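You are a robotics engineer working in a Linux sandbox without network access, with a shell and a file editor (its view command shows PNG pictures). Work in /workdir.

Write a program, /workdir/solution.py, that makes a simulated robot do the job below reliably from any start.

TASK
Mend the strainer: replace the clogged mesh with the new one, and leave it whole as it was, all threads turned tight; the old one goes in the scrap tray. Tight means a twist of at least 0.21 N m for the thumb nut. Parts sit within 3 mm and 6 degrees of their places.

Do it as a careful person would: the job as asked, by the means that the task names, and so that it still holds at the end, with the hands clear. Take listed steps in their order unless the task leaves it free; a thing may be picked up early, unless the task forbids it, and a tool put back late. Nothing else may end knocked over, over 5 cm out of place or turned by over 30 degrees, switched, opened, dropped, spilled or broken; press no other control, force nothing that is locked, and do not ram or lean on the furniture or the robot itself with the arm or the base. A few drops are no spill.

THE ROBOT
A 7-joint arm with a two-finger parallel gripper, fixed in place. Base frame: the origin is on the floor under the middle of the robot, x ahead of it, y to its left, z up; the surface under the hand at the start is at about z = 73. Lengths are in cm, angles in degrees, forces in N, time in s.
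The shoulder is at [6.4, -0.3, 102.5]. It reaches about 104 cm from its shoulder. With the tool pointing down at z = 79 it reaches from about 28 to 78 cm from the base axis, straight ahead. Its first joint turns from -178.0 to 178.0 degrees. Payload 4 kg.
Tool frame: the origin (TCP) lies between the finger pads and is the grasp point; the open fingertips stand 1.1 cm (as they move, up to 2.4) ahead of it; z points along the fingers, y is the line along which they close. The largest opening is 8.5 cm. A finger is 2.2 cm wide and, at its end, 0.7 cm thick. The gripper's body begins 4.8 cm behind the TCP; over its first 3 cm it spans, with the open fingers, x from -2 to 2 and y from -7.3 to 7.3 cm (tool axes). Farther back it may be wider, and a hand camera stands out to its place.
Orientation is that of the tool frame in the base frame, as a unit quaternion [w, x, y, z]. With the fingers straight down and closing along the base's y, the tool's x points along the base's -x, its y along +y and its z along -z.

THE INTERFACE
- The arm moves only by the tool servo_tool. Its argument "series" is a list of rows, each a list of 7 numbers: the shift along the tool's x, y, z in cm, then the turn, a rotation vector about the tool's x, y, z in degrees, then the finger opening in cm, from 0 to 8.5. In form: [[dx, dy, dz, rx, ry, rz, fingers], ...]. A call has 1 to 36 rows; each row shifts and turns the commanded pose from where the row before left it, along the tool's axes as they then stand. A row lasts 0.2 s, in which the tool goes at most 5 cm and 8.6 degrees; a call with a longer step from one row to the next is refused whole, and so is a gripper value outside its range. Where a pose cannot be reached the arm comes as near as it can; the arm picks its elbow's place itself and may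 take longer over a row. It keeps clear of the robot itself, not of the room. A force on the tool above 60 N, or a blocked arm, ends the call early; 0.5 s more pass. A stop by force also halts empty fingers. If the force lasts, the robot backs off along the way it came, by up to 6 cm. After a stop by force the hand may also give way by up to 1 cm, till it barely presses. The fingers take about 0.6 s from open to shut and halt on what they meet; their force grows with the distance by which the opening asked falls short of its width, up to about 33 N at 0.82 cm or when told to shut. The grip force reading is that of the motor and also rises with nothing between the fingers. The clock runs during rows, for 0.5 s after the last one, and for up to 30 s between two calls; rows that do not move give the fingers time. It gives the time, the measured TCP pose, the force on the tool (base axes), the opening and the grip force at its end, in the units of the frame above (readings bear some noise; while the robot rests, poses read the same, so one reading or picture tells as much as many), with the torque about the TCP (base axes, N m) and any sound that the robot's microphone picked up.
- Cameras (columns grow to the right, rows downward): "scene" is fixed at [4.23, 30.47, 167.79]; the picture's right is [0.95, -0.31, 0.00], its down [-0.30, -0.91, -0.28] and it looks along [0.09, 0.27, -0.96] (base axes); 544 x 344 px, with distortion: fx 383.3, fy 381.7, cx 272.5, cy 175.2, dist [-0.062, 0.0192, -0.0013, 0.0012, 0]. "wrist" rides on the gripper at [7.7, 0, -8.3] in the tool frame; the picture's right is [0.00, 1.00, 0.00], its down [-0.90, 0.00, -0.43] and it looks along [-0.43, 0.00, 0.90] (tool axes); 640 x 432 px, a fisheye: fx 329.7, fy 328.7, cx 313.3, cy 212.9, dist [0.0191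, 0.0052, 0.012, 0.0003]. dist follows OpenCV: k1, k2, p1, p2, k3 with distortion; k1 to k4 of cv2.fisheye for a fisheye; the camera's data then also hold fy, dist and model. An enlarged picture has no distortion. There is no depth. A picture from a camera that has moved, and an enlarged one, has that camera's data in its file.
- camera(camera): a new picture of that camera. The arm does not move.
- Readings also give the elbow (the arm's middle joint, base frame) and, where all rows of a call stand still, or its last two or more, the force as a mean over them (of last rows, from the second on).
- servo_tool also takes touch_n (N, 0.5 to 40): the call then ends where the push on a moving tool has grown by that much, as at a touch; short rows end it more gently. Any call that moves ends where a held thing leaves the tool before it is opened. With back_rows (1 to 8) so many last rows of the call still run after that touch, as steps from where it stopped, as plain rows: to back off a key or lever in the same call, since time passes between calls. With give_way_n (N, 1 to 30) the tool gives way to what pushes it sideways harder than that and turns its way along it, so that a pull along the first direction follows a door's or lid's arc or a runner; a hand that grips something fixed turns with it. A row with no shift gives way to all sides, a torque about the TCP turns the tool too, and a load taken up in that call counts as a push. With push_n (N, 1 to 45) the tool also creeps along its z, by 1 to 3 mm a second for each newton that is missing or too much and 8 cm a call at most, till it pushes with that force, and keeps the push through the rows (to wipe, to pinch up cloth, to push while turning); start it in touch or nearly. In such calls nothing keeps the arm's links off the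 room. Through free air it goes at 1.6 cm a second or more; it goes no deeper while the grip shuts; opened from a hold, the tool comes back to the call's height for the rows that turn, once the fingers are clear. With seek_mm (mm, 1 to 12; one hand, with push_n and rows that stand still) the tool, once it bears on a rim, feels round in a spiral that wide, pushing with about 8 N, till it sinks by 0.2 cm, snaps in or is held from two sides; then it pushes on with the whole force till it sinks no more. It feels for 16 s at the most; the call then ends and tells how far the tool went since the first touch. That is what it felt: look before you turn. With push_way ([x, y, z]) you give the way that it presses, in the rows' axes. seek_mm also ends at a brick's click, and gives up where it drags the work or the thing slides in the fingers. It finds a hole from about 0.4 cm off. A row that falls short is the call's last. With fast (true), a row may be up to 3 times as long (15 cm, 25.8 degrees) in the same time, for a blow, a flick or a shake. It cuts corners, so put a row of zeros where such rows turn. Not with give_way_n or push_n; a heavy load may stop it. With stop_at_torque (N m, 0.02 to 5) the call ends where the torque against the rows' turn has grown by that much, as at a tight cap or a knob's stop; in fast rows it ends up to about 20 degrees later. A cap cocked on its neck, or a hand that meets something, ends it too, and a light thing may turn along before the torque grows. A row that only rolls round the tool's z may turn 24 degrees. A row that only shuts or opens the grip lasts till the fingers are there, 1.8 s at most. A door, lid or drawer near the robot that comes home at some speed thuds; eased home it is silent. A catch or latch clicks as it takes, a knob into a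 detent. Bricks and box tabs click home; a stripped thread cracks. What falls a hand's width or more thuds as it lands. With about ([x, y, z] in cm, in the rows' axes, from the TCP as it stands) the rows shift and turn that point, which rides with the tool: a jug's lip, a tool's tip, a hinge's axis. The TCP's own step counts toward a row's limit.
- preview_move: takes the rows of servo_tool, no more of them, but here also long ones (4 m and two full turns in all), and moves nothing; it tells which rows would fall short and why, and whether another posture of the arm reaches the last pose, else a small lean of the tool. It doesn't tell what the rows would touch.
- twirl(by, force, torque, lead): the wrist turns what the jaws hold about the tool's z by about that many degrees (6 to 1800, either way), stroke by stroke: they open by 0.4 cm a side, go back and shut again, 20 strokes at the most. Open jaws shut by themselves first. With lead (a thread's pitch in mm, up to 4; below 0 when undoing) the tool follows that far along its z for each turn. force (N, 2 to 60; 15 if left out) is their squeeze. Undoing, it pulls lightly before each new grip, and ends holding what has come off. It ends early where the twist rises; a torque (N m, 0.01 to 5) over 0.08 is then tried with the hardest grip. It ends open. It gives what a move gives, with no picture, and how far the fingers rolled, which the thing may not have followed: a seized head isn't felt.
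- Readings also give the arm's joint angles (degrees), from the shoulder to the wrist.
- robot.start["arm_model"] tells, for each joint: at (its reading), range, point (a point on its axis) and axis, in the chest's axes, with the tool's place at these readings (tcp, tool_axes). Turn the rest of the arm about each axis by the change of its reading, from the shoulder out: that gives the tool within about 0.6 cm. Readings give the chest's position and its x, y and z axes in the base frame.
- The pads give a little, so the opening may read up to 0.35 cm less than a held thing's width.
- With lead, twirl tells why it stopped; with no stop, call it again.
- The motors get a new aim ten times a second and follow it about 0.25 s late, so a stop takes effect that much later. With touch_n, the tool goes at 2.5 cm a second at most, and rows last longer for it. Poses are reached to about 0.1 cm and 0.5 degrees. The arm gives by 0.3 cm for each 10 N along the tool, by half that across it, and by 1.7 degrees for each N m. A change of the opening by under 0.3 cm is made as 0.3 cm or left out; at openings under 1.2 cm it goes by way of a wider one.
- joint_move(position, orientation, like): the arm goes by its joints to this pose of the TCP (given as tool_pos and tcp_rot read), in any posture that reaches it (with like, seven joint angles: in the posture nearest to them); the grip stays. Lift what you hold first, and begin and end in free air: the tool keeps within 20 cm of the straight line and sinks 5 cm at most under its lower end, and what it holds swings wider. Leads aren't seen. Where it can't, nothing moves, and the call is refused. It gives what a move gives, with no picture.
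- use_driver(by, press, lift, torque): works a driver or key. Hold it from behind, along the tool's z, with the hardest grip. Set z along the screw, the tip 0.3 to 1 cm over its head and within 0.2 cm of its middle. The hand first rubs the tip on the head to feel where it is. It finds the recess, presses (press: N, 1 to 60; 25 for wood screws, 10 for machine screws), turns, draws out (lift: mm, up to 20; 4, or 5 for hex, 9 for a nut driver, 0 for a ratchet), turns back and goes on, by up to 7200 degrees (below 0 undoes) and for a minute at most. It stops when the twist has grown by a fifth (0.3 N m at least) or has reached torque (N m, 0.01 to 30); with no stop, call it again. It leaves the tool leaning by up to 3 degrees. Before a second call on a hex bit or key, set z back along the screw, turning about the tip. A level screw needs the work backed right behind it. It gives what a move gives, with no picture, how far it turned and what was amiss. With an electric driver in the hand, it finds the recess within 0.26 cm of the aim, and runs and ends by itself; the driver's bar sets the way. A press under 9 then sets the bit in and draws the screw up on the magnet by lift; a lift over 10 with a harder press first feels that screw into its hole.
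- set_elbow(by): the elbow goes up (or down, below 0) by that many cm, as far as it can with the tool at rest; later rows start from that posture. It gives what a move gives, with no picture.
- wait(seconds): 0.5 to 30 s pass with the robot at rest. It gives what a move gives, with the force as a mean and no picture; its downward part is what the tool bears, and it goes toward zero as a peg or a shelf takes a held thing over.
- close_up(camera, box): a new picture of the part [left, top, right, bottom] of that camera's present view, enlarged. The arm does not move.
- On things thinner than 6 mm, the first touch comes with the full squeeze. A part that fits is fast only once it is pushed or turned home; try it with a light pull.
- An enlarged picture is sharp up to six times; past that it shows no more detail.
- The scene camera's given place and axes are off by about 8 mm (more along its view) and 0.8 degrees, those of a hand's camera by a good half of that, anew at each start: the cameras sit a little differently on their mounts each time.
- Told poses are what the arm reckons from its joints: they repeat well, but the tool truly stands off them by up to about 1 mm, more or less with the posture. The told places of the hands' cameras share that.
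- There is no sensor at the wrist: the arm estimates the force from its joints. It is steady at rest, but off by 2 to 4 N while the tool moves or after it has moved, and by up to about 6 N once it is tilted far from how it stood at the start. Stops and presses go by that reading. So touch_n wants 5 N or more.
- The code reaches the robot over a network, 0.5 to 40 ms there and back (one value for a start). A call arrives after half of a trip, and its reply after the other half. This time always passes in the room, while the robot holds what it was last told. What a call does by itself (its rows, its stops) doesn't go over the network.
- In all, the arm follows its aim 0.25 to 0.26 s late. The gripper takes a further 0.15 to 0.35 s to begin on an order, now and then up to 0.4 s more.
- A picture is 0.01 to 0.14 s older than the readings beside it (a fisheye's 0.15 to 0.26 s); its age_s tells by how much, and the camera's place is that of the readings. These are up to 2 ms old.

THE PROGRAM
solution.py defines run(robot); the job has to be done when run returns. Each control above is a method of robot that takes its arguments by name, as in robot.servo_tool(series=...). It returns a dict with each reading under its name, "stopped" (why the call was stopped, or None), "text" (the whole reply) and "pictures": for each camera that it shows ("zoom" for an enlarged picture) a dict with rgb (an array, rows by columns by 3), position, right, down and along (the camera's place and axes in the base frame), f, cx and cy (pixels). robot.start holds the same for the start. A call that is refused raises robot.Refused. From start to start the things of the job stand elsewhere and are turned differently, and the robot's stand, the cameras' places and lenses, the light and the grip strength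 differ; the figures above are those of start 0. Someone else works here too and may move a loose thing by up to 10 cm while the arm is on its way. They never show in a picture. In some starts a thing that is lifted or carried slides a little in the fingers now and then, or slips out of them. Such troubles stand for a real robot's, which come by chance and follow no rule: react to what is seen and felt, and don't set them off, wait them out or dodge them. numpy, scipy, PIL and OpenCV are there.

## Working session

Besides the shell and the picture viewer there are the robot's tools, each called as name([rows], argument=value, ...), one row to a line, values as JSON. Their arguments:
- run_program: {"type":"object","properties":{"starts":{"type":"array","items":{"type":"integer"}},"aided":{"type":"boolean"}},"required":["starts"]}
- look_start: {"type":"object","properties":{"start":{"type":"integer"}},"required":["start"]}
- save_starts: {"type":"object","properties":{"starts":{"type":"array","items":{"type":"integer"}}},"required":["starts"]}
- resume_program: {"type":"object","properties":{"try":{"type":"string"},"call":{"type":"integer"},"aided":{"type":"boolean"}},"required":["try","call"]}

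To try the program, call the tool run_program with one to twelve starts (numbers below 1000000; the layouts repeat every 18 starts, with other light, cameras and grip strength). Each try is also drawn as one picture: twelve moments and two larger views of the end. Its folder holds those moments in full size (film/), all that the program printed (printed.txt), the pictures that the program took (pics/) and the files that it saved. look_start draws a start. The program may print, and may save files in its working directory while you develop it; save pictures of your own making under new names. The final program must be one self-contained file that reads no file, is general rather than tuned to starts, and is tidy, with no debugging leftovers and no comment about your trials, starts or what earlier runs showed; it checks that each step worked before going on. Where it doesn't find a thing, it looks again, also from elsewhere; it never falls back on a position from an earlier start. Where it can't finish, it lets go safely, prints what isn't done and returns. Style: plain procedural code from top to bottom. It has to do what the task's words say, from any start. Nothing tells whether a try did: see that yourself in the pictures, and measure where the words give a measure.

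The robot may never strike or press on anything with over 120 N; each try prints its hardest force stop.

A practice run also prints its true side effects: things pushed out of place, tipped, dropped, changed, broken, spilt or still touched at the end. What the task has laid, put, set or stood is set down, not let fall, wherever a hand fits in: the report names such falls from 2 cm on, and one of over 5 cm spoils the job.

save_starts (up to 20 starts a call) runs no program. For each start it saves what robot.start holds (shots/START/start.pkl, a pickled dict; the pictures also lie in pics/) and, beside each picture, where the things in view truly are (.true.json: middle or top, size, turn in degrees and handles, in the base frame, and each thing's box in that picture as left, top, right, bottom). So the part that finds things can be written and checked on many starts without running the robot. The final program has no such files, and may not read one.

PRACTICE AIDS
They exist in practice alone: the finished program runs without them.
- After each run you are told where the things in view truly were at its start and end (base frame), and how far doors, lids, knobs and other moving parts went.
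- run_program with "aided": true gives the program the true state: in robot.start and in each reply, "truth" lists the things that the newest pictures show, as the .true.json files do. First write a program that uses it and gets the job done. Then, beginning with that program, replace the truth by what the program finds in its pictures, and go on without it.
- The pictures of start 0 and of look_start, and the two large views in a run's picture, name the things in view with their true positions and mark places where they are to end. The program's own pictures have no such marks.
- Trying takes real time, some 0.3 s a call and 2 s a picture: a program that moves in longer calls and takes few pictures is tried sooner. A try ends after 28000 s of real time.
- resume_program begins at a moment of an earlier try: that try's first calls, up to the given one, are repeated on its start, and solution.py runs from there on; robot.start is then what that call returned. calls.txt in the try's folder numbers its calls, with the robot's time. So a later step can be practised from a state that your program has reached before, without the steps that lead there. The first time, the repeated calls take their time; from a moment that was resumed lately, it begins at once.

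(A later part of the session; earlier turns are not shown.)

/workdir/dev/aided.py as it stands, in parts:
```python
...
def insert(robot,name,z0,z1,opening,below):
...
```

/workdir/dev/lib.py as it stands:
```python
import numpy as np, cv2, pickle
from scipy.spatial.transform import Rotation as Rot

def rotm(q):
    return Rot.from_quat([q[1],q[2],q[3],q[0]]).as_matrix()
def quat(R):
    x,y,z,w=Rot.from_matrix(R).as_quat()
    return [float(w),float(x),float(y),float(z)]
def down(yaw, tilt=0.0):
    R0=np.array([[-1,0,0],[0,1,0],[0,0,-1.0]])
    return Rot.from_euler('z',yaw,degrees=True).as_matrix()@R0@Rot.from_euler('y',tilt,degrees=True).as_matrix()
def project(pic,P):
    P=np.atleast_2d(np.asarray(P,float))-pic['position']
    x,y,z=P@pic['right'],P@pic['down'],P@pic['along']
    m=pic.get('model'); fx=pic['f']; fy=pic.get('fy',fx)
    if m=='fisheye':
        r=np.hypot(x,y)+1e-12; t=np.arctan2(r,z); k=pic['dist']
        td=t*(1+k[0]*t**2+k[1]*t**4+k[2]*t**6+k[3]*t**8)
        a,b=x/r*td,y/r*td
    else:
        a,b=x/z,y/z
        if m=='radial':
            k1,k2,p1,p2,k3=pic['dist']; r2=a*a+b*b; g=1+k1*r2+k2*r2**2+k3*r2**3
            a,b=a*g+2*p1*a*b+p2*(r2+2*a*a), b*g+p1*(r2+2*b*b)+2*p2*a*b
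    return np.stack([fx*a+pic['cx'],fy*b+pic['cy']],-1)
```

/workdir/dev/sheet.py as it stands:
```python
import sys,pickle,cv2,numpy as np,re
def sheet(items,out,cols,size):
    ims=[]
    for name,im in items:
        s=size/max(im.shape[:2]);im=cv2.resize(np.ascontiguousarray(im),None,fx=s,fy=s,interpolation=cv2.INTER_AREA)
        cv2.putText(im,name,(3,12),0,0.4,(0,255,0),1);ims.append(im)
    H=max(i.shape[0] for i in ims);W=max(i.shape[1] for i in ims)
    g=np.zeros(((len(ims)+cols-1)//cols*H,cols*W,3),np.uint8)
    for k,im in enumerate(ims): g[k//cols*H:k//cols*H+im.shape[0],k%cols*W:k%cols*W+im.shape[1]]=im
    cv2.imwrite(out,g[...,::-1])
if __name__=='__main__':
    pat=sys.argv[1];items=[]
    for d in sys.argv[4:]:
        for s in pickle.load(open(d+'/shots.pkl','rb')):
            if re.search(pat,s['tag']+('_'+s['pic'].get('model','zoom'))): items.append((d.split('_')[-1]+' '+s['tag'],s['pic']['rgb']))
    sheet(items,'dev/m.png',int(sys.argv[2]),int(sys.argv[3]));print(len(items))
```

View /workdir/dev/m.png

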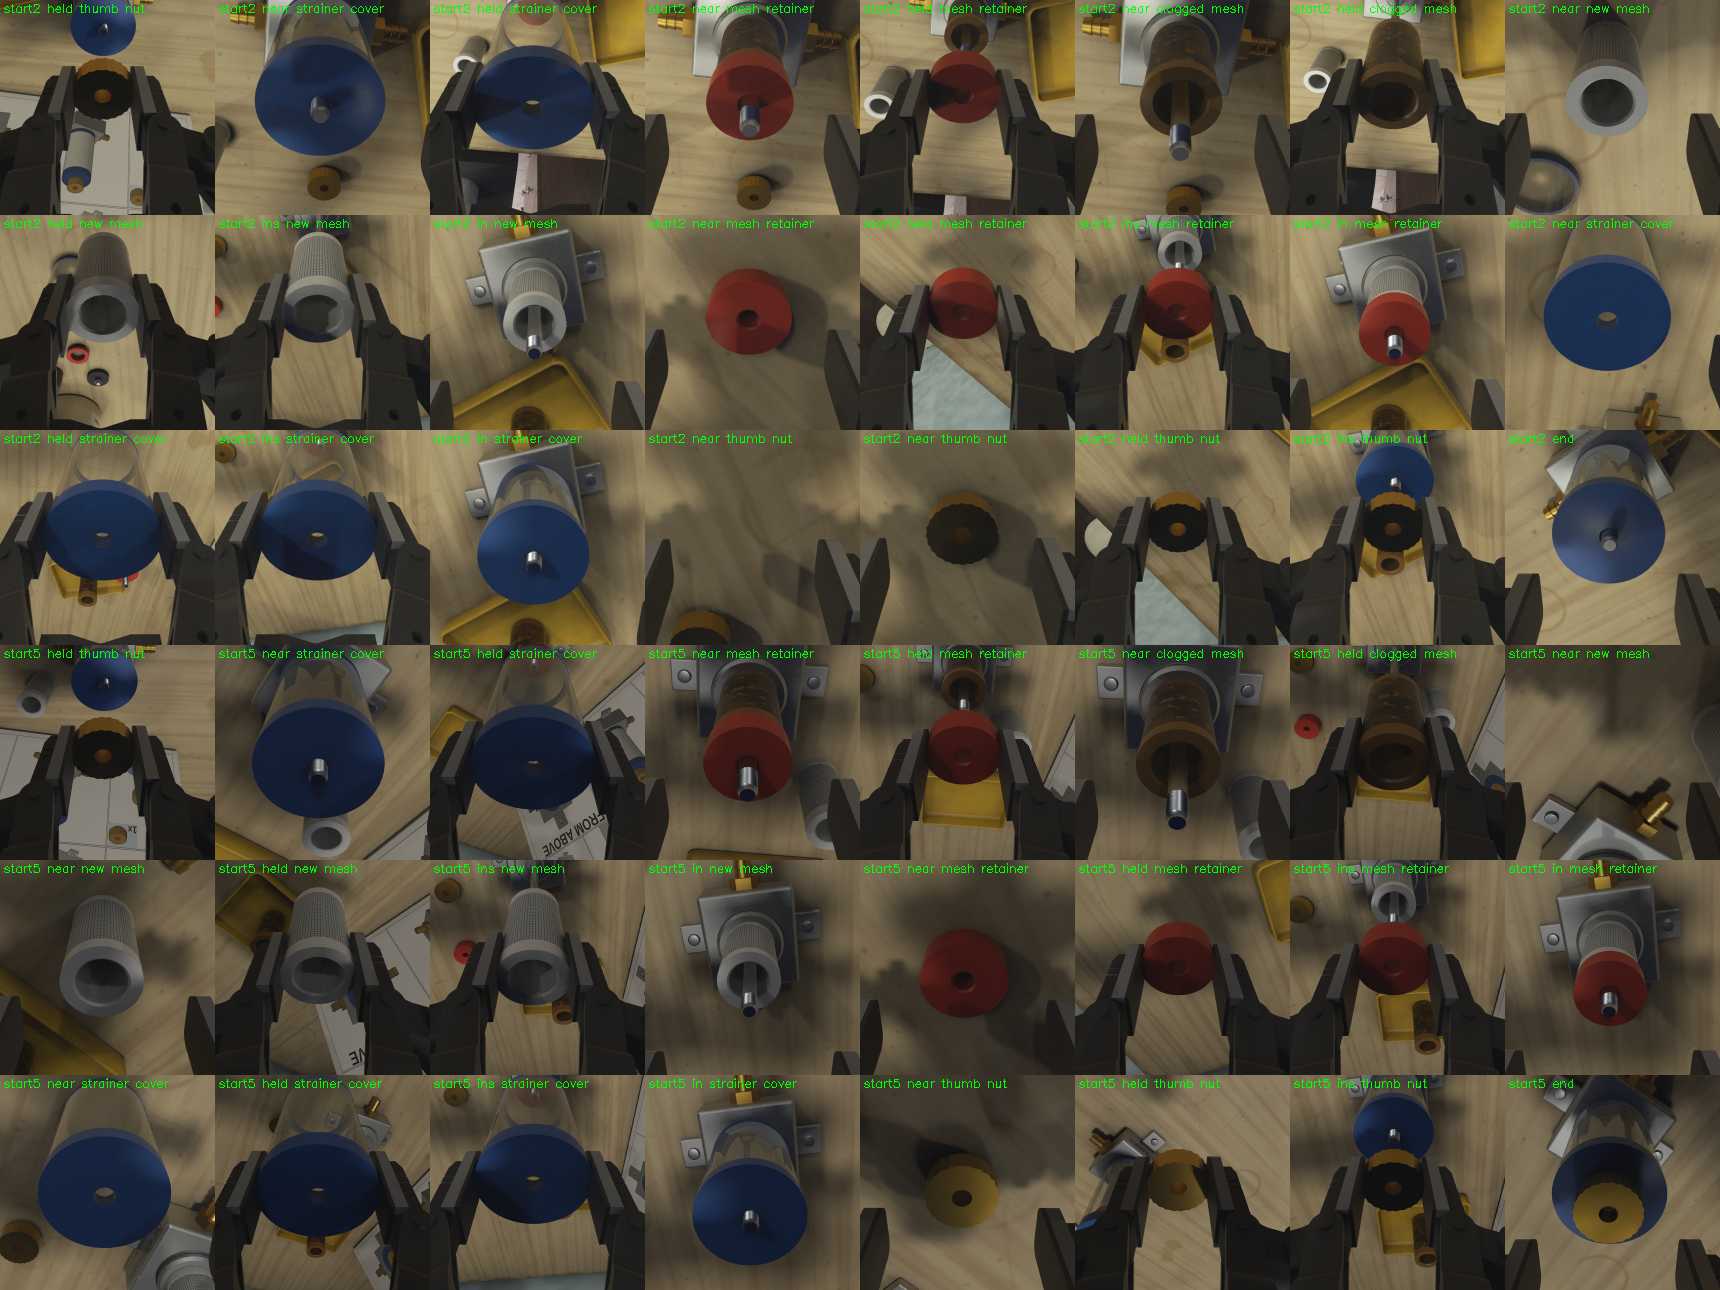

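```bash
cd /workdir; cat > dev/col.py <<'EOF'
import sys,pickle,glob,json,numpy as np,cv2
sys.path.insert(0,'dev')
from lib import *
def chroma(rgb):
    l=np.log(cv2.GaussianBlur(rgb.astype(np.float32),(0,0),1.0)+6)
    return np.dstack([l[...,0]-l[...,1],l[...,2]-l[...,1],l[...,1]])
def wood(ch):
    c=ch.reshape(-1,3);c=c[(c[:,0]>-0.02)&(c[:,1]<-0.12)&(c[:,2]>4)]
    m=np.median(c,0)
    for i in range(3): m=np.median(c[(abs(c[:,0]-m[0])<0.05)&(abs(c[:,1]-m[1])<0.08)],0)
    return m
RING={'thumb nut':(0.6,1.3),'strainer cover':(2.0,2.5),'mesh retainer':(0.9,1.6),'clogged mesh':(1.35,1.65),'new mesh':(1.35,1.65),'scrap':(1,4)}
def ring(pic,ch,t):
    a=np.linspace(0,6.28,40);c=np.array(t.get('centre',t.get('top')),float)
    if 'foot_top_z' in t:c[2]=t['foot_top_z'][1]
    r=np.mean(RING[t['name']])
    uv=project(pic,c+np.c_[r*np.cos(a),r*np.sin(a),0*a]).round().astype(int)
    if uv.min()<0 or uv[:,0].max()>=ch.shape[1] or uv[:,1].max()>=ch.shape[0]:return None
    return uv
print('chest',{tuple(np.round(pickle.load(open(f'shots/{s}/start.pkl','rb'))['chest position'],1)) for s in range(18)})
for s in range(18):
    d=pickle.load(open(f'shots/{s}/start.pkl','rb'));am=d['arm_model']
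    print(s,np.round(am['point'][1],1),np.round(wood(chroma(d['pictures']['scene']['rgb'])),2),np.round(wood(chroma(d['pictures']['wrist']['rgb'])),2),end=' | ' if s%2==0 else '\n')
for d in sorted(glob.glob('runs/009*')):
    S=pickle.load(open(d+'/shots.pkl','rb'))
    print(d,[tuple(np.round(wood(chroma(s['pic']['rgb'])),2).tolist()) for s in S if s['pic'].get('model')=='fisheye'][:8])
EOF
python3 dev/col.py
cat > dev/col2.py <<'EOF'
exec(open('dev/col.py').read().split("print('chest'")[0])
from sheet import sheet
items=[]
for d,tags in (('runs/009_start1',('overview','put clogged mesh')),('runs/009_start5',('overview','far new mesh','over clogged mesh')),('runs/009_start2',('far thumb nut',))):
    for s in pickle.load(open(d+'/shots.pkl','rb')):
        if s['tag'] in tags and len(items)<24:
            ch=chroma(s['pic']['rgb']);ch-=wood(ch)
            items+=[(s['tag'],s['pic']['rgb'])]+[(n,cv2.applyColorMap(np.clip(128+ch[...,k]*g,0,255).astype(np.uint8),cv2.COLORMAP_JET)[...,::-1]) for k,n,g in((0,'u +-0.3',425),(1,'v +-0.6',212))]
sheet(items,'dev/m.png',6,290)
EOF
python3 dev/col2.py
```

```text
chest {(np.float64(-0.0), np.float64(-0.0), np.float64(102.4)), (np.float64(-0.0), np.float64(-0.0), np.float64(102.5))}
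0 [ 6.4 -0.3  0. ] [ 0.07 -0.24  4.89] [ 0.09 -0.28  5.05] | 1 [ 6.5 -0.1  0. ] [ 0.14 -0.29  4.92] [ 0.05 -0.25  5.04]
2 [ 5.8 -0.5  0. ] [ 0.1  -0.28  4.86] [ 0.11 -0.29  4.99] | 3 [ 5.9 -0.5  0. ] [ 0.11 -0.24  4.9 ] [ 0.1  -0.23  4.94]
4 [ 6.4 -0.3  0. ] [ 0.11 -0.25  4.73] [ 0.11 -0.28  4.99] | 5 [ 5.8 -0.5  0. ] [ 0.13 -0.25  4.73] [ 0.1  -0.25  4.8 ]
6 [ 5.7 -0.4  0. ] [ 0.06 -0.2   4.72] [ 0.06 -0.25  5.26] | 7 [ 6.4 -0.3  0. ] [ 0.14 -0.27  4.75] [ 0.09 -0.25  5.18]
8 [ 6.4 -0.4  0. ] [ 0.19 -0.35  5.  ] [ 0.14 -0.3   5.16] | 9 [5.5 0.  0. ] [ 0.11 -0.25  4.83] [ 0.11 -0.28  5.11]
10 [ 5.6 -0.3  0. ] [ 0.12 -0.32  5.1 ] [ 0.1  -0.3   5.17] | 11 [ 6.5 -0.   0. ] [ 0.1  -0.27  4.85] [ 0.12 -0.29  4.9 ]
12 [ 5.6 -0.4  0. ] [ 0.13 -0.25  4.93] [ 0.1  -0.26  4.93] | 13 [ 5.8 -0.5  0. ] [ 0.12 -0.25  4.95] [ 0.13 -0.26  4.94]
14 [ 5.5 -0.1  0. ] [ 0.14 -0.28  4.78] [ 0.12 -0.27  5.03] | 15 [ 5.6 -0.3  0. ] [ 0.18 -0.33  4.8 ] [ 0.14 -0.32  5.1 ]
16 [ 6.  -0.5  0. ] [ 0.09 -0.26  4.74] [ 0.1  -0.28  4.95] | 17 [ 5.7 -0.4  0. ] [ 0.08 -0.23  4.94] [ 0.09 -0.24  5.13]
runs/009_start0 [(0.07999999821186066, -0.25999999046325684, 5.159999847412109), (0.09000000357627869, -0.27000001072883606, 5.079999923706055), (0.09000000357627869, -0.27000001072883606, 5.070000171661377), (0.09000000357627869, -0.2800000011920929, 4.900000095367432), (0.09000000357627869, -0.27000001072883606, 5.050000190734863)]
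runs/009_start1 [(0.05000000074505806, -0.25, 5.070000171661377), (0.05000000074505806, -0.25, 4.940000057220459), (0.05000000074505806, -0.25, 5.070000171661377), (0.05999999865889549, -0.25999999046325684, 4.920000076293945), (0.05000000074505806, -0.25, 5.019999980926514), (0.05000000074505806, -0.25, 4.949999809265137), (0.05999999865889549, -0.25999999046325684, 4.929999828338623), (0.05000000074505806, -0.25, 5.0)]
runs/009_start2 [(0.10000000149011612, -0.28999999165534973, 4.96999979019165), (0.10000000149011612, -0.28999999165534973, 5.0), (0.10000000149011612, -0.28999999165534973, 5.059999942779541), (0.10999999940395355, -0.3100000023841858, 4.940000057220459), (0.10000000149011612, -0.2800000011920929, 4.949999809265137), (0.10000000149011612, -0.2800000011920929, 4.949999809265137), (0.10999999940395355, -0.28999999165534973, 4.960000038146973), (0.10000000149011612, -0.30000001192092896, 5.070000171661377)]
runs/009_start3 [(0.10000000149011612, -0.2199999988079071, 5.099999904632568), (0.10000000149011612, -0.2199999988079071, 5.070000171661377), (0.10000000149011612, -0.20999999344348907, 4.949999809265137), (0.10999999940395355, -0.23000000417232513, 4.980000019073486), (0.10000000149011612, -0.2199999988079071, 5.039999961853027)]
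runs/009_start4 [(0.10999999940395355, -0.2800000011920929, 4.980000019073486), (0.10999999940395355, -0.2800000011920929, 4.989999771118164), (0.10999999940395355, -0.2800000011920929, 5.010000228881836), (0.11999999731779099, -0.2800000011920929, 4.940000057220459), (0.10999999940395355, -0.2800000011920929, 4.889999866485596), (0.10999999940395355, -0.2800000011920929, 4.940000057220459), (0.11999999731779099, -0.2800000011920929, 4.96999979019165), (0.11999999731779099, -0.2800000011920929, 4.960000038146973)]
runs/009_start5 [(0.10999999940395355, -0.25, 4.909999847412109), (0.10999999940395355, -0.25999999046325684, 4.730000019073486), (0.10999999940395355, -0.25, 4.78000020980835), (0.11999999731779099, -0.25999999046325684, 4.690000057220459), (0.10999999940395355, -0.25, 4.829999923706055), (0.10999999940395355, -0.25, 4.710000038146973), (0.11999999731779099, -0.25999999046325684, 4.760000228881836), (0.10999999940395355, -0.25999999046325684, 4.760000228881836)]
```

View /workdir/dev/m.png

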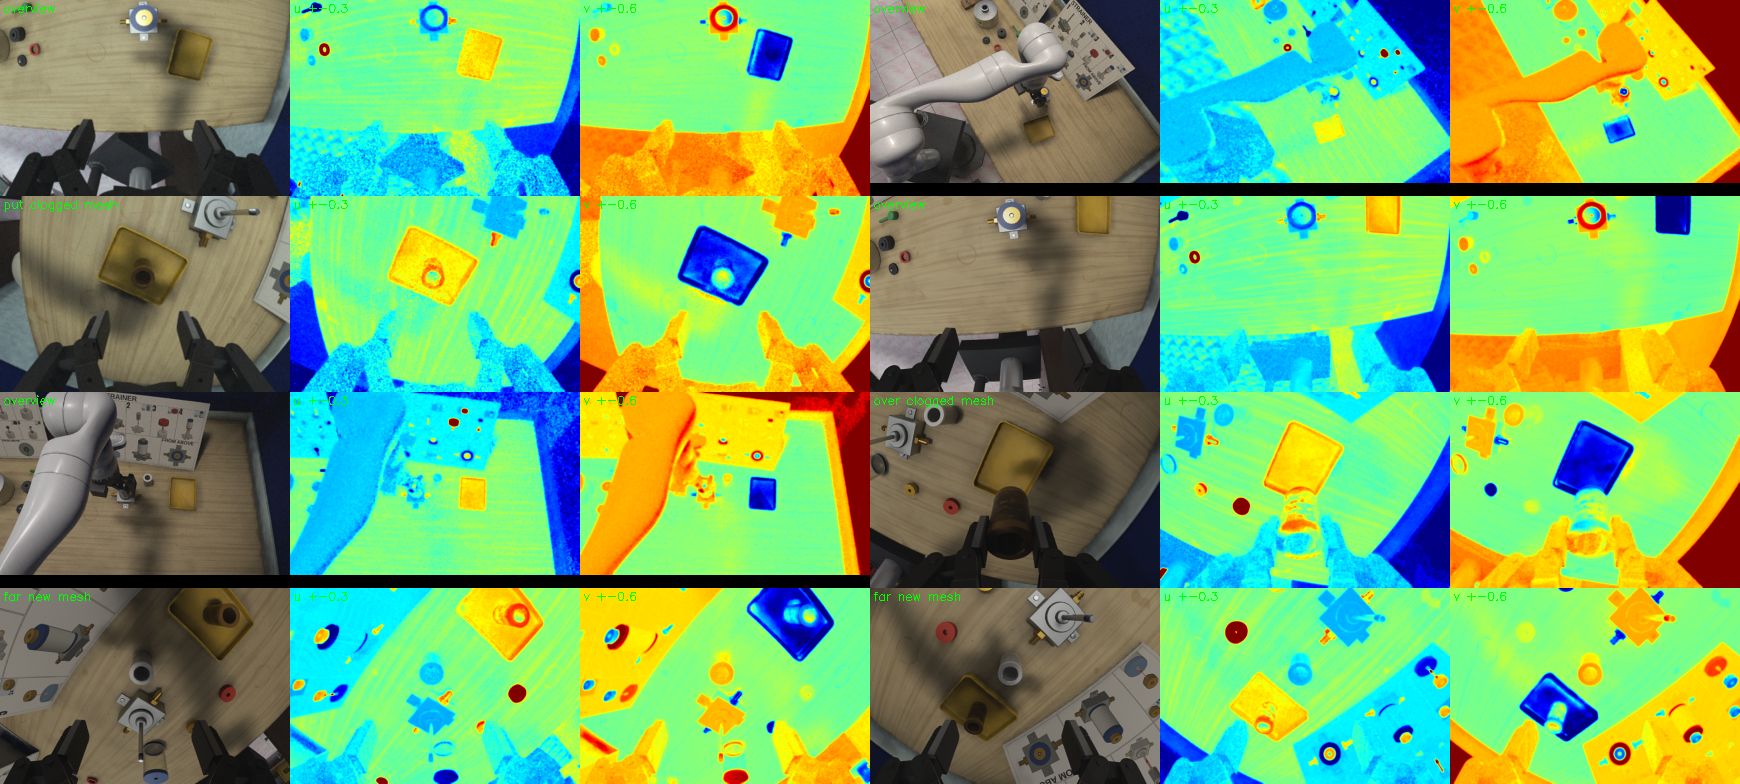

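```bash
cd /workdir; cat > dev/vis.py <<'EOF'
import cv2
import numpy as np
from scipy.optimize import least_squares
from scipy.spatial.transform import Rotation

UP = np.array([0.0, 0.0, 1.0])

# Round parts: radius, bore radius, height, depths of the visible rims under the top (cm).
SHAPES = {
    "nut": (1.57, 0.40, 1.6, (1.6,)),
    "cover": (2.80, 0.47, 9.4, (1.0,)),
    "retainer": (1.90, 0.52, 1.4, (1.4,)),
    "old mesh": (1.80, 1.20, 6.2, (0.6, 6.2)),
    "new mesh": (1.80, 1.20, 6.2, (0.6, 6.2)),
}


def unit(v):
    return v / (np.linalg.norm(v, axis=-1, keepdims=True) + 1e-9)


def corrected(picture, mount_error):
    """The picture with the camera's told place and axes corrected by a shift and a turn."""
    axes = np.array([picture["right"], picture["down"], picture["along"]], float).T
    view = dict(picture)
    view["eye"] = picture["position"] + axes @ mount_error[:3]
    view["axes"] = axes @ Rotation.from_rotvec(mount_error[3:], degrees=True).as_matrix()
    return view


def project(view, points):
    """Pixels of points given in the base frame."""
    x, y, z = np.moveaxis((points - view["eye"]) @ view["axes"], -1, 0)
    if view.get("model") == "fisheye":
        r = np.hypot(x, y) + 1e-9
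        angle = np.arctan2(r, z)
        gain = angle * np.polyval([*view["dist"][::-1], 1.0], angle**2) / r
        a, b = x * gain, y * gain
    else:
        a, b = x / np.maximum(z, 1e-3), y / np.maximum(z, 1e-3)
        if view.get("model") == "radial":
            k1, k2, p1, p2, k3 = view["dist"]
            r2 = np.minimum(a * a + b * b, 1.5)
            gain = 1 + r2 * (k1 + r2 * (k2 + r2 * k3))
            a, b = (a * gain + 2 * p1 * a * b + p2 * (r2 + 2 * a * a),
                    b * gain + 2 * p2 * a * b + p1 * (r2 + 2 * b * b))
    return np.stack([view["f"] * a + view["cx"], view.get("fy", view["f"]) * b + view["cy"]], -1)


def sample(image, pixels):
    """The image's values at pixels, zero outside it."""
    flat = pixels.reshape(-1, 2).astype(np.float32)
    grid = np.pad(flat, ((0, -len(flat) % 1024), (0, 0))).reshape(-1, 1024, 2)
    values = cv2.remap(image, grid, None, cv2.INTER_LINEAR).reshape(-1, *image.shape[2:])
    return values[:len(flat)].reshape(*pixels.shape[:-1], *image.shape[2:])


def edge_field(view, blur):
    """Strength and doubled direction of the colour edges, saturating at clear edges."""
    image = cv2.GaussianBlur(np.log(view["rgb"].astype(np.float32) + 25), (0, 0), blur)
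    gx = cv2.Sobel(image, -1, 1, 0) * blur / 3.2
    gy = cv2.Sobel(image, -1, 0, 1) * blur / 3.2
    total = (gx * gx + gy * gy).sum(2) + 0.12**2
    return np.dstack([(gx * gx - gy * gy).sum(2) / total, 2 * (gx * gy).sum(2) / total])


def outline(name, tops, axes, eye, count):
    """Points, tangents and visibility of a part's edges, for each of its poses."""
    radius, bore, height, rims = SHAPES[name]
    sight = eye - tops
    above = (sight * axes).sum(-1, keepdims=True)
    near = sight - above * axes
    away = np.linalg.norm(near, axis=-1, keepdims=True) + 1e-6
    near, side = unit(near)[:, None], unit(np.cross(axes, near))[:, None]
    tops, axes = tops[:, None], axes[:, None]
    points, tangents, seen = [], [], []
    rings = [(radius, 0, count, 180), (bore, 0, count // 2 if bore > 1 else count // 4, 180)]
    for r, depth, n, span in rings + [(radius, d, count // 4, 65) for d in rims]:
        angle = np.radians(span * ((np.arange(n) + 0.5) / n * 2 - 1))
        cos, sin = np.cos(angle)[:, None], np.sin(angle)[:, None]
        points.append(tops - depth * axes + r * (cos * near + sin * side))
        tangents.append(cos * side - sin * near)
        facing = (away * cos.T > 1.3 * radius) & (r == radius)
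        seen.append(facing | ((above > 0.3 * away) & (depth == 0)))
    depth = np.linspace(0.15, 0.85, int(count * rims[-1] / 24))[:, None] * rims[-1]
    cos = np.minimum(radius / away, 1)[:, None]
    for sign in (-1, 1):
        points.append(tops - depth * axes + radius * (cos * near + sign * np.sqrt(1 - cos**2) * side))
        tangents.append(axes + 0 * depth)
        seen.append(np.repeat(away > 1.3 * radius, len(depth), 1))
    return np.concatenate(points, 1), np.concatenate(tangents, 1), np.concatenate(seen, 1)


def image_normals(view, points, tangents):
    pixels = project(view, points)
    along = unit(project(view, points + 0.05 * tangents) - pixels)
    return pixels, along[..., ::-1] * [1, -1]


def edge_scores(view, name, tops, axes, step):
    """How well each pose of a part explains the picture's edges, from about 0 to 1."""
    per_cm = view["f"] / np.linalg.norm(tops.mean(0) - view["eye"])
    field = edge_field(view, max(0.9, 0.5 * step * per_cm))
    scores = []
    for i in range(0, len(tops), 4000):
        points, tangents, seen = outline(name, tops[i:i + 4000], axes[i:i + 4000], view["eye"], 32)
        pixels, normal = image_normals(view, points, tangents)
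        edge = sample(field, pixels)
        match = (edge[..., 0] * (normal[..., 0]**2 - normal[..., 1]**2)
                 + edge[..., 1] * 2 * normal[..., 0] * normal[..., 1])
        scores.append((match * seen).sum(1) / np.maximum(seen.sum(1), 1))
    return np.concatenate(scores)


def trace_edges(view, name, top, axis, width):
    """Outline points of a posed part, and the nearest clear edge across each within a width."""
    points, tangents, seen = outline(name, top[None], axis[None], view["eye"], 120)
    points, tangents = points[seen], tangents[seen]
    pixels, normals = image_normals(view, points, tangents)
    per_cm = view["f"] / np.linalg.norm(top - view["eye"])
    offsets = np.linspace(-1, 1, 41) * width * per_cm
    image = cv2.GaussianBlur(np.log(view["rgb"].astype(np.float32) + 25), (0, 0), 1.3)
    line = pixels[:, None] + offsets[:, None] * normals[:, None]
    contrast = np.linalg.norm(sample(image, line + 2 * normals[:, None])
                              - sample(image, line - 2 * normals[:, None]), axis=-1)
    weighted = np.sqrt(contrast) * np.exp(-0.5 * np.linspace(-1, 1, 41)**2)
    weighted[:, 1:-1] *= (contrast[:, 1:-1] >= contrast[:, :-2]) & (contrast[:, 1:-1] >= contrast[:, 2:])
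    best = weighted[:, 1:-1].argmax(1) + 1
    rows = np.arange(len(best))
    size = np.array(view["rgb"].shape[1::-1])
    found = (weighted[rows, best] > 0) & (contrast[rows, best] > 0.04)
    found &= ((line > 3) & (line < size - 4)).all((1, 2))
    return points[found], line[rows, best][found], normals[found], len(points)


def edge_misses(view, points, pixels, normals):
    """Distances in cm between projected points and their edges."""
    scale = np.linalg.norm(points - view["eye"], axis=-1) / view["f"]
    return ((project(view, points) - pixels) * normals).sum(-1) * scale


def softened(misses):
    return np.sign(misses) * np.sqrt(np.log1p((misses / 0.03)**2))


def fit_pose(view, name, top, axis, frame, freedom):
    """Refines a pose, free by so many cm and degrees along and about the frame's axes.

    Returns the top's middle, the axis and the share of the outline that lies on edges."""
    change = np.zeros(6)

    def placed(d, points):
        turn = Rotation.from_rotvec(frame @ (d * freedom)[3:], degrees=True)
        return top + frame @ (d * freedom)[:3] + turn.apply(points)

    for width in (0.25, 0.15, 0.1):
        now, tip = placed(change, np.array([np.zeros(3), axis]))
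        points, pixels, normals, total = trace_edges(view, name, now, tip - now, width)
        back = Rotation.from_rotvec(frame @ (change * freedom)[3:], degrees=True).inv()
        local = back.apply(points - now)
        change = least_squares(
            lambda d: np.r_[softened(edge_misses(view, placed(d, local), pixels, normals)), 3 * d],
            change, diff_step=None, max_nfev=25).x
    misses = edge_misses(view, placed(change, local), pixels, normals)
    now, tip = placed(change, np.array([np.zeros(3), axis]))
    return now, tip - now, (np.abs(misses) < 0.04).sum() / total


def grid(*ranges):
    return np.stack(np.meshgrid(*ranges, indexing="ij"), -1).reshape(-1, len(ranges))


def fit_standing(view, name, top, span, height_freedom=0.01):
    """An upright part within a span of its expected top."""
    steps = np.arange(-span, span + 0.01, 0.12)
    tops = top + grid(steps, steps, [0.0])
    best = edge_scores(view, name, tops, 0 * tops + UP, 0.12).argmax()
    freedom = np.array([1, 1, height_freedom, 0.01, 0.01, 0])
    return fit_pose(view, name, tops[best], UP, np.eye(3), freedom)


def solve_mount(sightings, top, height_freedom):
    """The hand camera's mounting error and the cover's top, from its edges in several pictures."""
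    def misses(d):
        centre = top + d[6:] * [1, 1, height_freedom]
        return np.concatenate([edge_misses(corrected(picture, d[:6]), centre + local, pixels, normals)
                               for picture, local, pixels, normals in sightings])

    def priors(d):
        return 3 * d * [2, 2, 2, 2, 2, 2, 0, 0, 1]

    d = least_squares(lambda d: np.r_[misses(d) / 0.1, priors(d)], np.zeros(9)).x
    d = least_squares(lambda d: np.r_[softened(misses(d)), priors(d)], d).x
    return d[:6], top + d[6:] * [1, 1, height_freedom], np.mean(np.abs(misses(d)) < 0.04)
EOF
cat > dev/t_cal.py <<'EOF'
import sys,pickle,glob,time
sys.path.insert(0,'dev')
from vis import *
np.set_printoptions(precision=3,suppress=True,linewidth=200)
NAMES={'thumb nut':'nut','strainer cover':'cover','mesh retainer':'retainer','clogged mesh':'old mesh','new mesh':'new mesh'}
def cal(S,hf=0.001,verbose=False):
    sight=[];err=np.zeros(6)
    T={t['name']:t for t in S[0]['truth']+S[2]['truth']}
    c=np.array([*T['thumb nut']['centre'][:2],85.33])
    for s in S:
        if s['tag']!='cal':continue
        v=corrected(s['pic'],err)
        top,ax,sup=fit_standing(v,'cover',c,1.5,1.0)
        if verbose:print('   ',top-c,round(sup,2))
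        P,px,n,_=trace_edges(v,'cover',top,UP,0.08)
        keep=np.linalg.norm((P-top)[:,:2],axis=1)>2
        sight.append((s['pic'],(P-top)[keep],px[keep],n[keep]))
    err,top,q=solve_mount(sight,c+[0.3,-0.3,0],hf)
    return err,top,q,c
if __name__=='__main__':
  for d in sorted(glob.glob('runs/009*')):
    S=pickle.load(open(d+'/shots.pkl','rb'));t=time.time()
    err,top,q,c=cal(S,verbose=d.endswith('0'))
    print(d,err,top-c,round(q,2),round(time.time()-t,1))
    err,top,q,c=cal(S,0.5)
    print('      free z',err,top-c,round(q,2))
EOF
python3 dev/t_cal.py
```

```text
    [-0.054  0.646  1.097] 0.84
    [ 0.533 -0.27   1.024] 0.86
    [ 0.543 -0.229  0.953] 0.79
    [ 0.109 -0.039  0.031] 0.36
    [-0.526 -0.316  0.955] 0.81
    [-0.527 -0.323  0.989] 0.85
runs/009_start0 [ 0.093  0.148  1.145  0.052 -0.12  -0.079] [-0.022  0.021  0.   ] 0.89 0.5
      free z [ 0.093  0.351  0.723  0.055 -0.119 -0.076] [-0.021  0.021  0.469] 0.9
runs/009_start1 [ 0.005  0.047 -0.288 -0.32  -0.29   0.032] [-0.016 -0.059 -0.   ] 0.96 0.4
      free z [ 0.005 -0.021 -0.146 -0.319 -0.29   0.033] [-0.015 -0.059 -0.158] 0.96
runs/009_start2 [ 0.229 -0.048  0.35  -0.027  0.144 -0.093] [ 0.016 -0.106  0.   ] 0.96 0.4
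      free z [ 0.229  0.021  0.207 -0.027  0.143 -0.095] [ 0.016 -0.106  0.159] 0.96
runs/009_start3 [ 0.222 -0.78   0.884 -0.2    0.223  0.287] [0.014 0.006 0.   ] 0.94 0.5
      free z [ 0.22  -0.539  0.378 -0.201  0.229  0.273] [0.014 0.006 0.564] 0.94
runs/009_start4 [-0.085 -0.228  0.264 -0.168 -0.288 -0.458] [ 0.001 -0.002  0.   ] 0.94 0.4
      free z [-0.085 -0.169  0.14  -0.169 -0.29  -0.453] [ 0.001 -0.002  0.138] 0.94
runs/009_start5 [ 0.237 -0.642  0.643  0.225 -0.052  0.23 ] [0.021 0.012 0.   ] 0.98 0.4
      free z [ 0.237 -0.453  0.248  0.223 -0.054  0.215] [0.02  0.011 0.44 ] 0.98
```

```bash
cd /workdir && ls . dev runs && cat dev/lib.py && cat dev/vis.py
```

```text
.:
dev
pics
runs
shots
solution.py
start0

dev:
aided.py
col.py
col2.py
explore_head.py
lib.py
m.png
m1.png
mont.py
pp.py
sheet.py
sheet0.png
sheet1.png
t_cal.py
vis.py

runs:
002_start10
003_start10
004_start10
005_start10
006_start10
007_start10
008_start10
009_start0
009_start1
009_start2
009_start3
009_start4
009_start5
010_start0
import numpy as np, cv2, pickle
from scipy.spatial.transform import Rotation as Rot

def rotm(q):
    return Rot.from_quat([q[1],q[2],q[3],q[0]]).as_matrix()
def quat(R):
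    x,y,z,w=Rot.from_matrix(R).as_quat()
    return [float(w),float(x),float(y),float(z)]
def down(yaw, tilt=0.0):
    R0=np.array([[-1,0,0],[0,1,0],[0,0,-1.0]])
    return Rot.from_euler('z',yaw,degrees=True).as_matrix()@R0@Rot.from_euler('y',tilt,degrees=True).as_matrix()
def project(pic,P):
    P=np.atleast_2d(np.asarray(P,float))-pic['position']
    x,y,z=P@pic['right'],P@pic['down'],P@pic['along']
    m=pic.get('model'); fx=pic['f']; fy=pic.get('fy',fx)
    if m=='fisheye':
        r=np.hypot(x,y)+1e-12; t=np.arctan2(r,z); k=pic['dist']
        td=t*(1+k[0]*t**2+k[1]*t**4+k[2]*t**6+k[3]*t**8)
        a,b=x/r*td,y/r*td
    else:
        a,b=x/z,y/z
        if m=='radial':
            k1,k2,p1,p2,k3=pic['dist']; r2=a*a+b*b; g=1+k1*r2+k2*r2**2+k3*r2**3
            a,b=a*g+2*p1*a*b+p2*(r2+2*a*a), b*g+p1*(r2+2*b*b)+2*p2*a*b
    return np.stack([fx*a+pic['cx'],fy*b+pic['cy']],-1)
import cv2
import numpy as np
from scipy.optimize import least_squares
from scipy.spatial.transform import Rotation

UP = np.array([0.0, 0.0, 1.0])

# Round parts: radius, bore radius, height, depths of the visible rims under the top (cm).
SHAPES = {
    "nut": (1.57, 0.40, 1.6, (1.6,)),
    "cover": (2.80, 0.47, 9.4, (1.0,)),
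    "retainer": (1.90, 0.52, 1.4, (1.4,)),
    "old mesh": (1.80, 1.20, 6.2, (0.6, 6.2)),
    "new mesh": (1.80, 1.20, 6.2, (0.6, 6.2)),
}


def unit(v):
    return v / (np.linalg.norm(v, axis=-1, keepdims=True) + 1e-9)


def corrected(picture, mount_error):
    """The picture with the camera's told place and axes corrected by a shift and a turn."""
    axes = np.array([picture["right"], picture["down"], picture["along"]], float).T
    view = dict(picture)
    view["eye"] = picture["position"] + axes @ mount_error[:3]
    view["axes"] = axes @ Rotation.from_rotvec(mount_error[3:], degrees=True).as_matrix()
    return view


def project(view, points):
    """Pixels of points given in the base frame."""
    x, y, z = np.moveaxis((points - view["eye"]) @ view["axes"], -1, 0)
    if view.get("model") == "fisheye":
        r = np.hypot(x, y) + 1e-9
        angle = np.arctan2(r, z)
        gain = angle * np.polyval([*view["dist"][::-1], 1.0], angle**2) / r
        a, b = x * gain, y * gain
    else:
        a, b = x / np.maximum(z, 1e-3), y / np.maximum(z, 1e-3)
        if view.get("model") == "radial":
            k1, k2, p1, p2, k3 = view["dist"]
            r2 = np.minimum(a * a + b * b, 1.5)
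            gain = 1 + r2 * (k1 + r2 * (k2 + r2 * k3))
            a, b = (a * gain + 2 * p1 * a * b + p2 * (r2 + 2 * a * a),
                    b * gain + 2 * p2 * a * b + p1 * (r2 + 2 * b * b))
    return np.stack([view["f"] * a + view["cx"], view.get("fy", view["f"]) * b + view["cy"]], -1)


def sample(image, pixels):
    """The image's values at pixels, zero outside it."""
    flat = pixels.reshape(-1, 2).astype(np.float32)
    grid = np.pad(flat, ((0, -len(flat) % 1024), (0, 0))).reshape(-1, 1024, 2)
    values = cv2.remap(image, grid, None, cv2.INTER_LINEAR).reshape(-1, *image.shape[2:])
    return values[:len(flat)].reshape(*pixels.shape[:-1], *image.shape[2:])


def edge_field(view, blur):
    """Strength and doubled direction of the colour edges, saturating at clear edges."""
    image = cv2.GaussianBlur(np.log(view["rgb"].astype(np.float32) + 25), (0, 0), blur)
    gx = cv2.Sobel(image, -1, 1, 0) * blur / 3.2
    gy = cv2.Sobel(image, -1, 0, 1) * blur / 3.2
    total = (gx * gx + gy * gy).sum(2) + 0.12**2
    return np.dstack([(gx * gx - gy * gy).sum(2) / total, 2 * (gx * gy).sum(2) / total])


def outline(name, tops, axes, eye, count):
    """Points, tangents and visibility of a part's edges, for each of its poses."""
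    radius, bore, height, rims = SHAPES[name]
    sight = eye - tops
    above = (sight * axes).sum(-1, keepdims=True)
    near = sight - above * axes
    away = np.linalg.norm(near, axis=-1, keepdims=True) + 1e-6
    near, side = unit(near)[:, None], unit(np.cross(axes, near))[:, None]
    tops, axes = tops[:, None], axes[:, None]
    points, tangents, seen = [], [], []
    rings = [(radius, 0, count, 180), (bore, 0, count // 2 if bore > 1 else count // 4, 180)]
    for r, depth, n, span in rings + [(radius, d, count // 4, 65) for d in rims]:
        angle = np.radians(span * ((np.arange(n) + 0.5) / n * 2 - 1))
        cos, sin = np.cos(angle)[:, None], np.sin(angle)[:, None]
        points.append(tops - depth * axes + r * (cos * near + sin * side))
        tangents.append(cos * side - sin * near)
        facing = (away * cos.T > 1.3 * radius) & (r == radius)
        seen.append(facing | ((above > 0.3 * away) & (depth == 0)))
    depth = np.linspace(0.15, 0.85, int(count * rims[-1] / 24))[:, None] * rims[-1]
    cos = np.minimum(radius / away, 1)[:, None]
    for sign in (-1, 1):
        points.append(tops - depth * axes + radius * (cos * near + sign * np.sqrt(1 - cos**2) * side))
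        tangents.append(axes + 0 * depth)
        seen.append(np.repeat(away > 1.3 * radius, len(depth), 1))
    return np.concatenate(points, 1), np.concatenate(tangents, 1), np.concatenate(seen, 1)


def image_normals(view, points, tangents):
    pixels = project(view, points)
    along = unit(project(view, points + 0.05 * tangents) - pixels)
    return pixels, along[..., ::-1] * [1, -1]


def edge_scores(view, name, tops, axes, step):
    """How well each pose of a part explains the picture's edges, from about 0 to 1."""
    per_cm = view["f"] / np.linalg.norm(tops.mean(0) - view["eye"])
    field = edge_field(view, max(0.9, 0.5 * step * per_cm))
    scores = []
    for i in range(0, len(tops), 4000):
        points, tangents, seen = outline(name, tops[i:i + 4000], axes[i:i + 4000], view["eye"], 32)
        pixels, normal = image_normals(view, points, tangents)
        edge = sample(field, pixels)
        match = (edge[..., 0] * (normal[..., 0]**2 - normal[..., 1]**2)
                 + edge[..., 1] * 2 * normal[..., 0] * normal[..., 1])
        scores.append((match * seen).sum(1) / np.maximum(seen.sum(1), 1))
    return np.concatenate(scores)


def trace_edges(view, name, top, axis, width):
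    """Outline points of a posed part, and the nearest clear edge across each within a width."""
    points, tangents, seen = outline(name, top[None], axis[None], view["eye"], 120)
    points, tangents = points[seen], tangents[seen]
    pixels, normals = image_normals(view, points, tangents)
    per_cm = view["f"] / np.linalg.norm(top - view["eye"])
    offsets = np.linspace(-1, 1, 41) * width * per_cm
    image = cv2.GaussianBlur(np.log(view["rgb"].astype(np.float32) + 25), (0, 0), 1.3)
    line = pixels[:, None] + offsets[:, None] * normals[:, None]
    contrast = np.linalg.norm(sample(image, line + 2 * normals[:, None])
                              - sample(image, line - 2 * normals[:, None]), axis=-1)
    weighted = np.sqrt(contrast) * np.exp(-0.5 * np.linspace(-1, 1, 41)**2)
    weighted[:, 1:-1] *= (contrast[:, 1:-1] >= contrast[:, :-2]) & (contrast[:, 1:-1] >= contrast[:, 2:])
    best = weighted[:, 1:-1].argmax(1) + 1
    rows = np.arange(len(best))
    size = np.array(view["rgb"].shape[1::-1])
    found = (weighted[rows, best] > 0) & (contrast[rows, best] > 0.04)
    found &= ((line > 3) & (line < size - 4)).all((1, 2))
    return points[found], line[rows, best][found], normals[found], len(points)


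def edge_misses(view, points, pixels, normals):
    """Distances in cm between projected points and their edges."""
    scale = np.linalg.norm(points - view["eye"], axis=-1) / view["f"]
    return ((project(view, points) - pixels) * normals).sum(-1) * scale


def softened(misses):
    return np.sign(misses) * np.sqrt(np.log1p((misses / 0.03)**2))


def fit_pose(view, name, top, axis, frame, freedom):
    """Refines a pose, free by so many cm and degrees along and about the frame's axes.

    Returns the top's middle, the axis and the share of the outline that lies on edges."""
    change = np.zeros(6)

    def placed(d, points):
        turn = Rotation.from_rotvec(frame @ (d * freedom)[3:], degrees=True)
        return top + frame @ (d * freedom)[:3] + turn.apply(points)

    for width in (0.25, 0.15, 0.1):
        now, tip = placed(change, np.array([np.zeros(3), axis]))
        points, pixels, normals, total = trace_edges(view, name, now, tip - now, width)
        back = Rotation.from_rotvec(frame @ (change * freedom)[3:], degrees=True).inv()
        local = back.apply(points - now)
        change = least_squares(
            lambda d: np.r_[softened(edge_misses(view, placed(d, local), pixels, normals)), 3 * d],
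            change, diff_step=None, max_nfev=25).x
    misses = edge_misses(view, placed(change, local), pixels, normals)
    now, tip = placed(change, np.array([np.zeros(3), axis]))
    return now, tip - now, (np.abs(misses) < 0.04).sum() / total


def grid(*ranges):
    return np.stack(np.meshgrid(*ranges, indexing="ij"), -1).reshape(-1, len(ranges))


def fit_standing(view, name, top, span, height_freedom=0.01):
    """An upright part within a span of its expected top."""
    steps = np.arange(-span, span + 0.01, 0.12)
    tops = top + grid(steps, steps, [0.0])
    best = edge_scores(view, name, tops, 0 * tops + UP, 0.12).argmax()
    freedom = np.array([1, 1, height_freedom, 0.01, 0.01, 0])
    return fit_pose(view, name, tops[best], UP, np.eye(3), freedom)


def solve_mount(sightings, top, height_freedom):
    """The hand camera's mounting error and the cover's top, from its edges in several pictures."""
    def misses(d):
        centre = top + d[6:] * [1, 1, height_freedom]
        return np.concatenate([edge_misses(corrected(picture, d[:6]), centre + local, pixels, normals)
                               for picture, local, pixels, normals in sightings])

    def priors(d):
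        return 3 * d * [2, 2, 2, 2, 2, 2, 0, 0, 1]

    d = least_squares(lambda d: np.r_[misses(d) / 0.1, priors(d)], np.zeros(9)).x
    d = least_squares(lambda d: np.r_[softened(misses(d)), priors(d)], d).x
    return d[:6], top + d[6:] * [1, 1, height_freedom], np.mean(np.abs(misses(d)) < 0.04)
```

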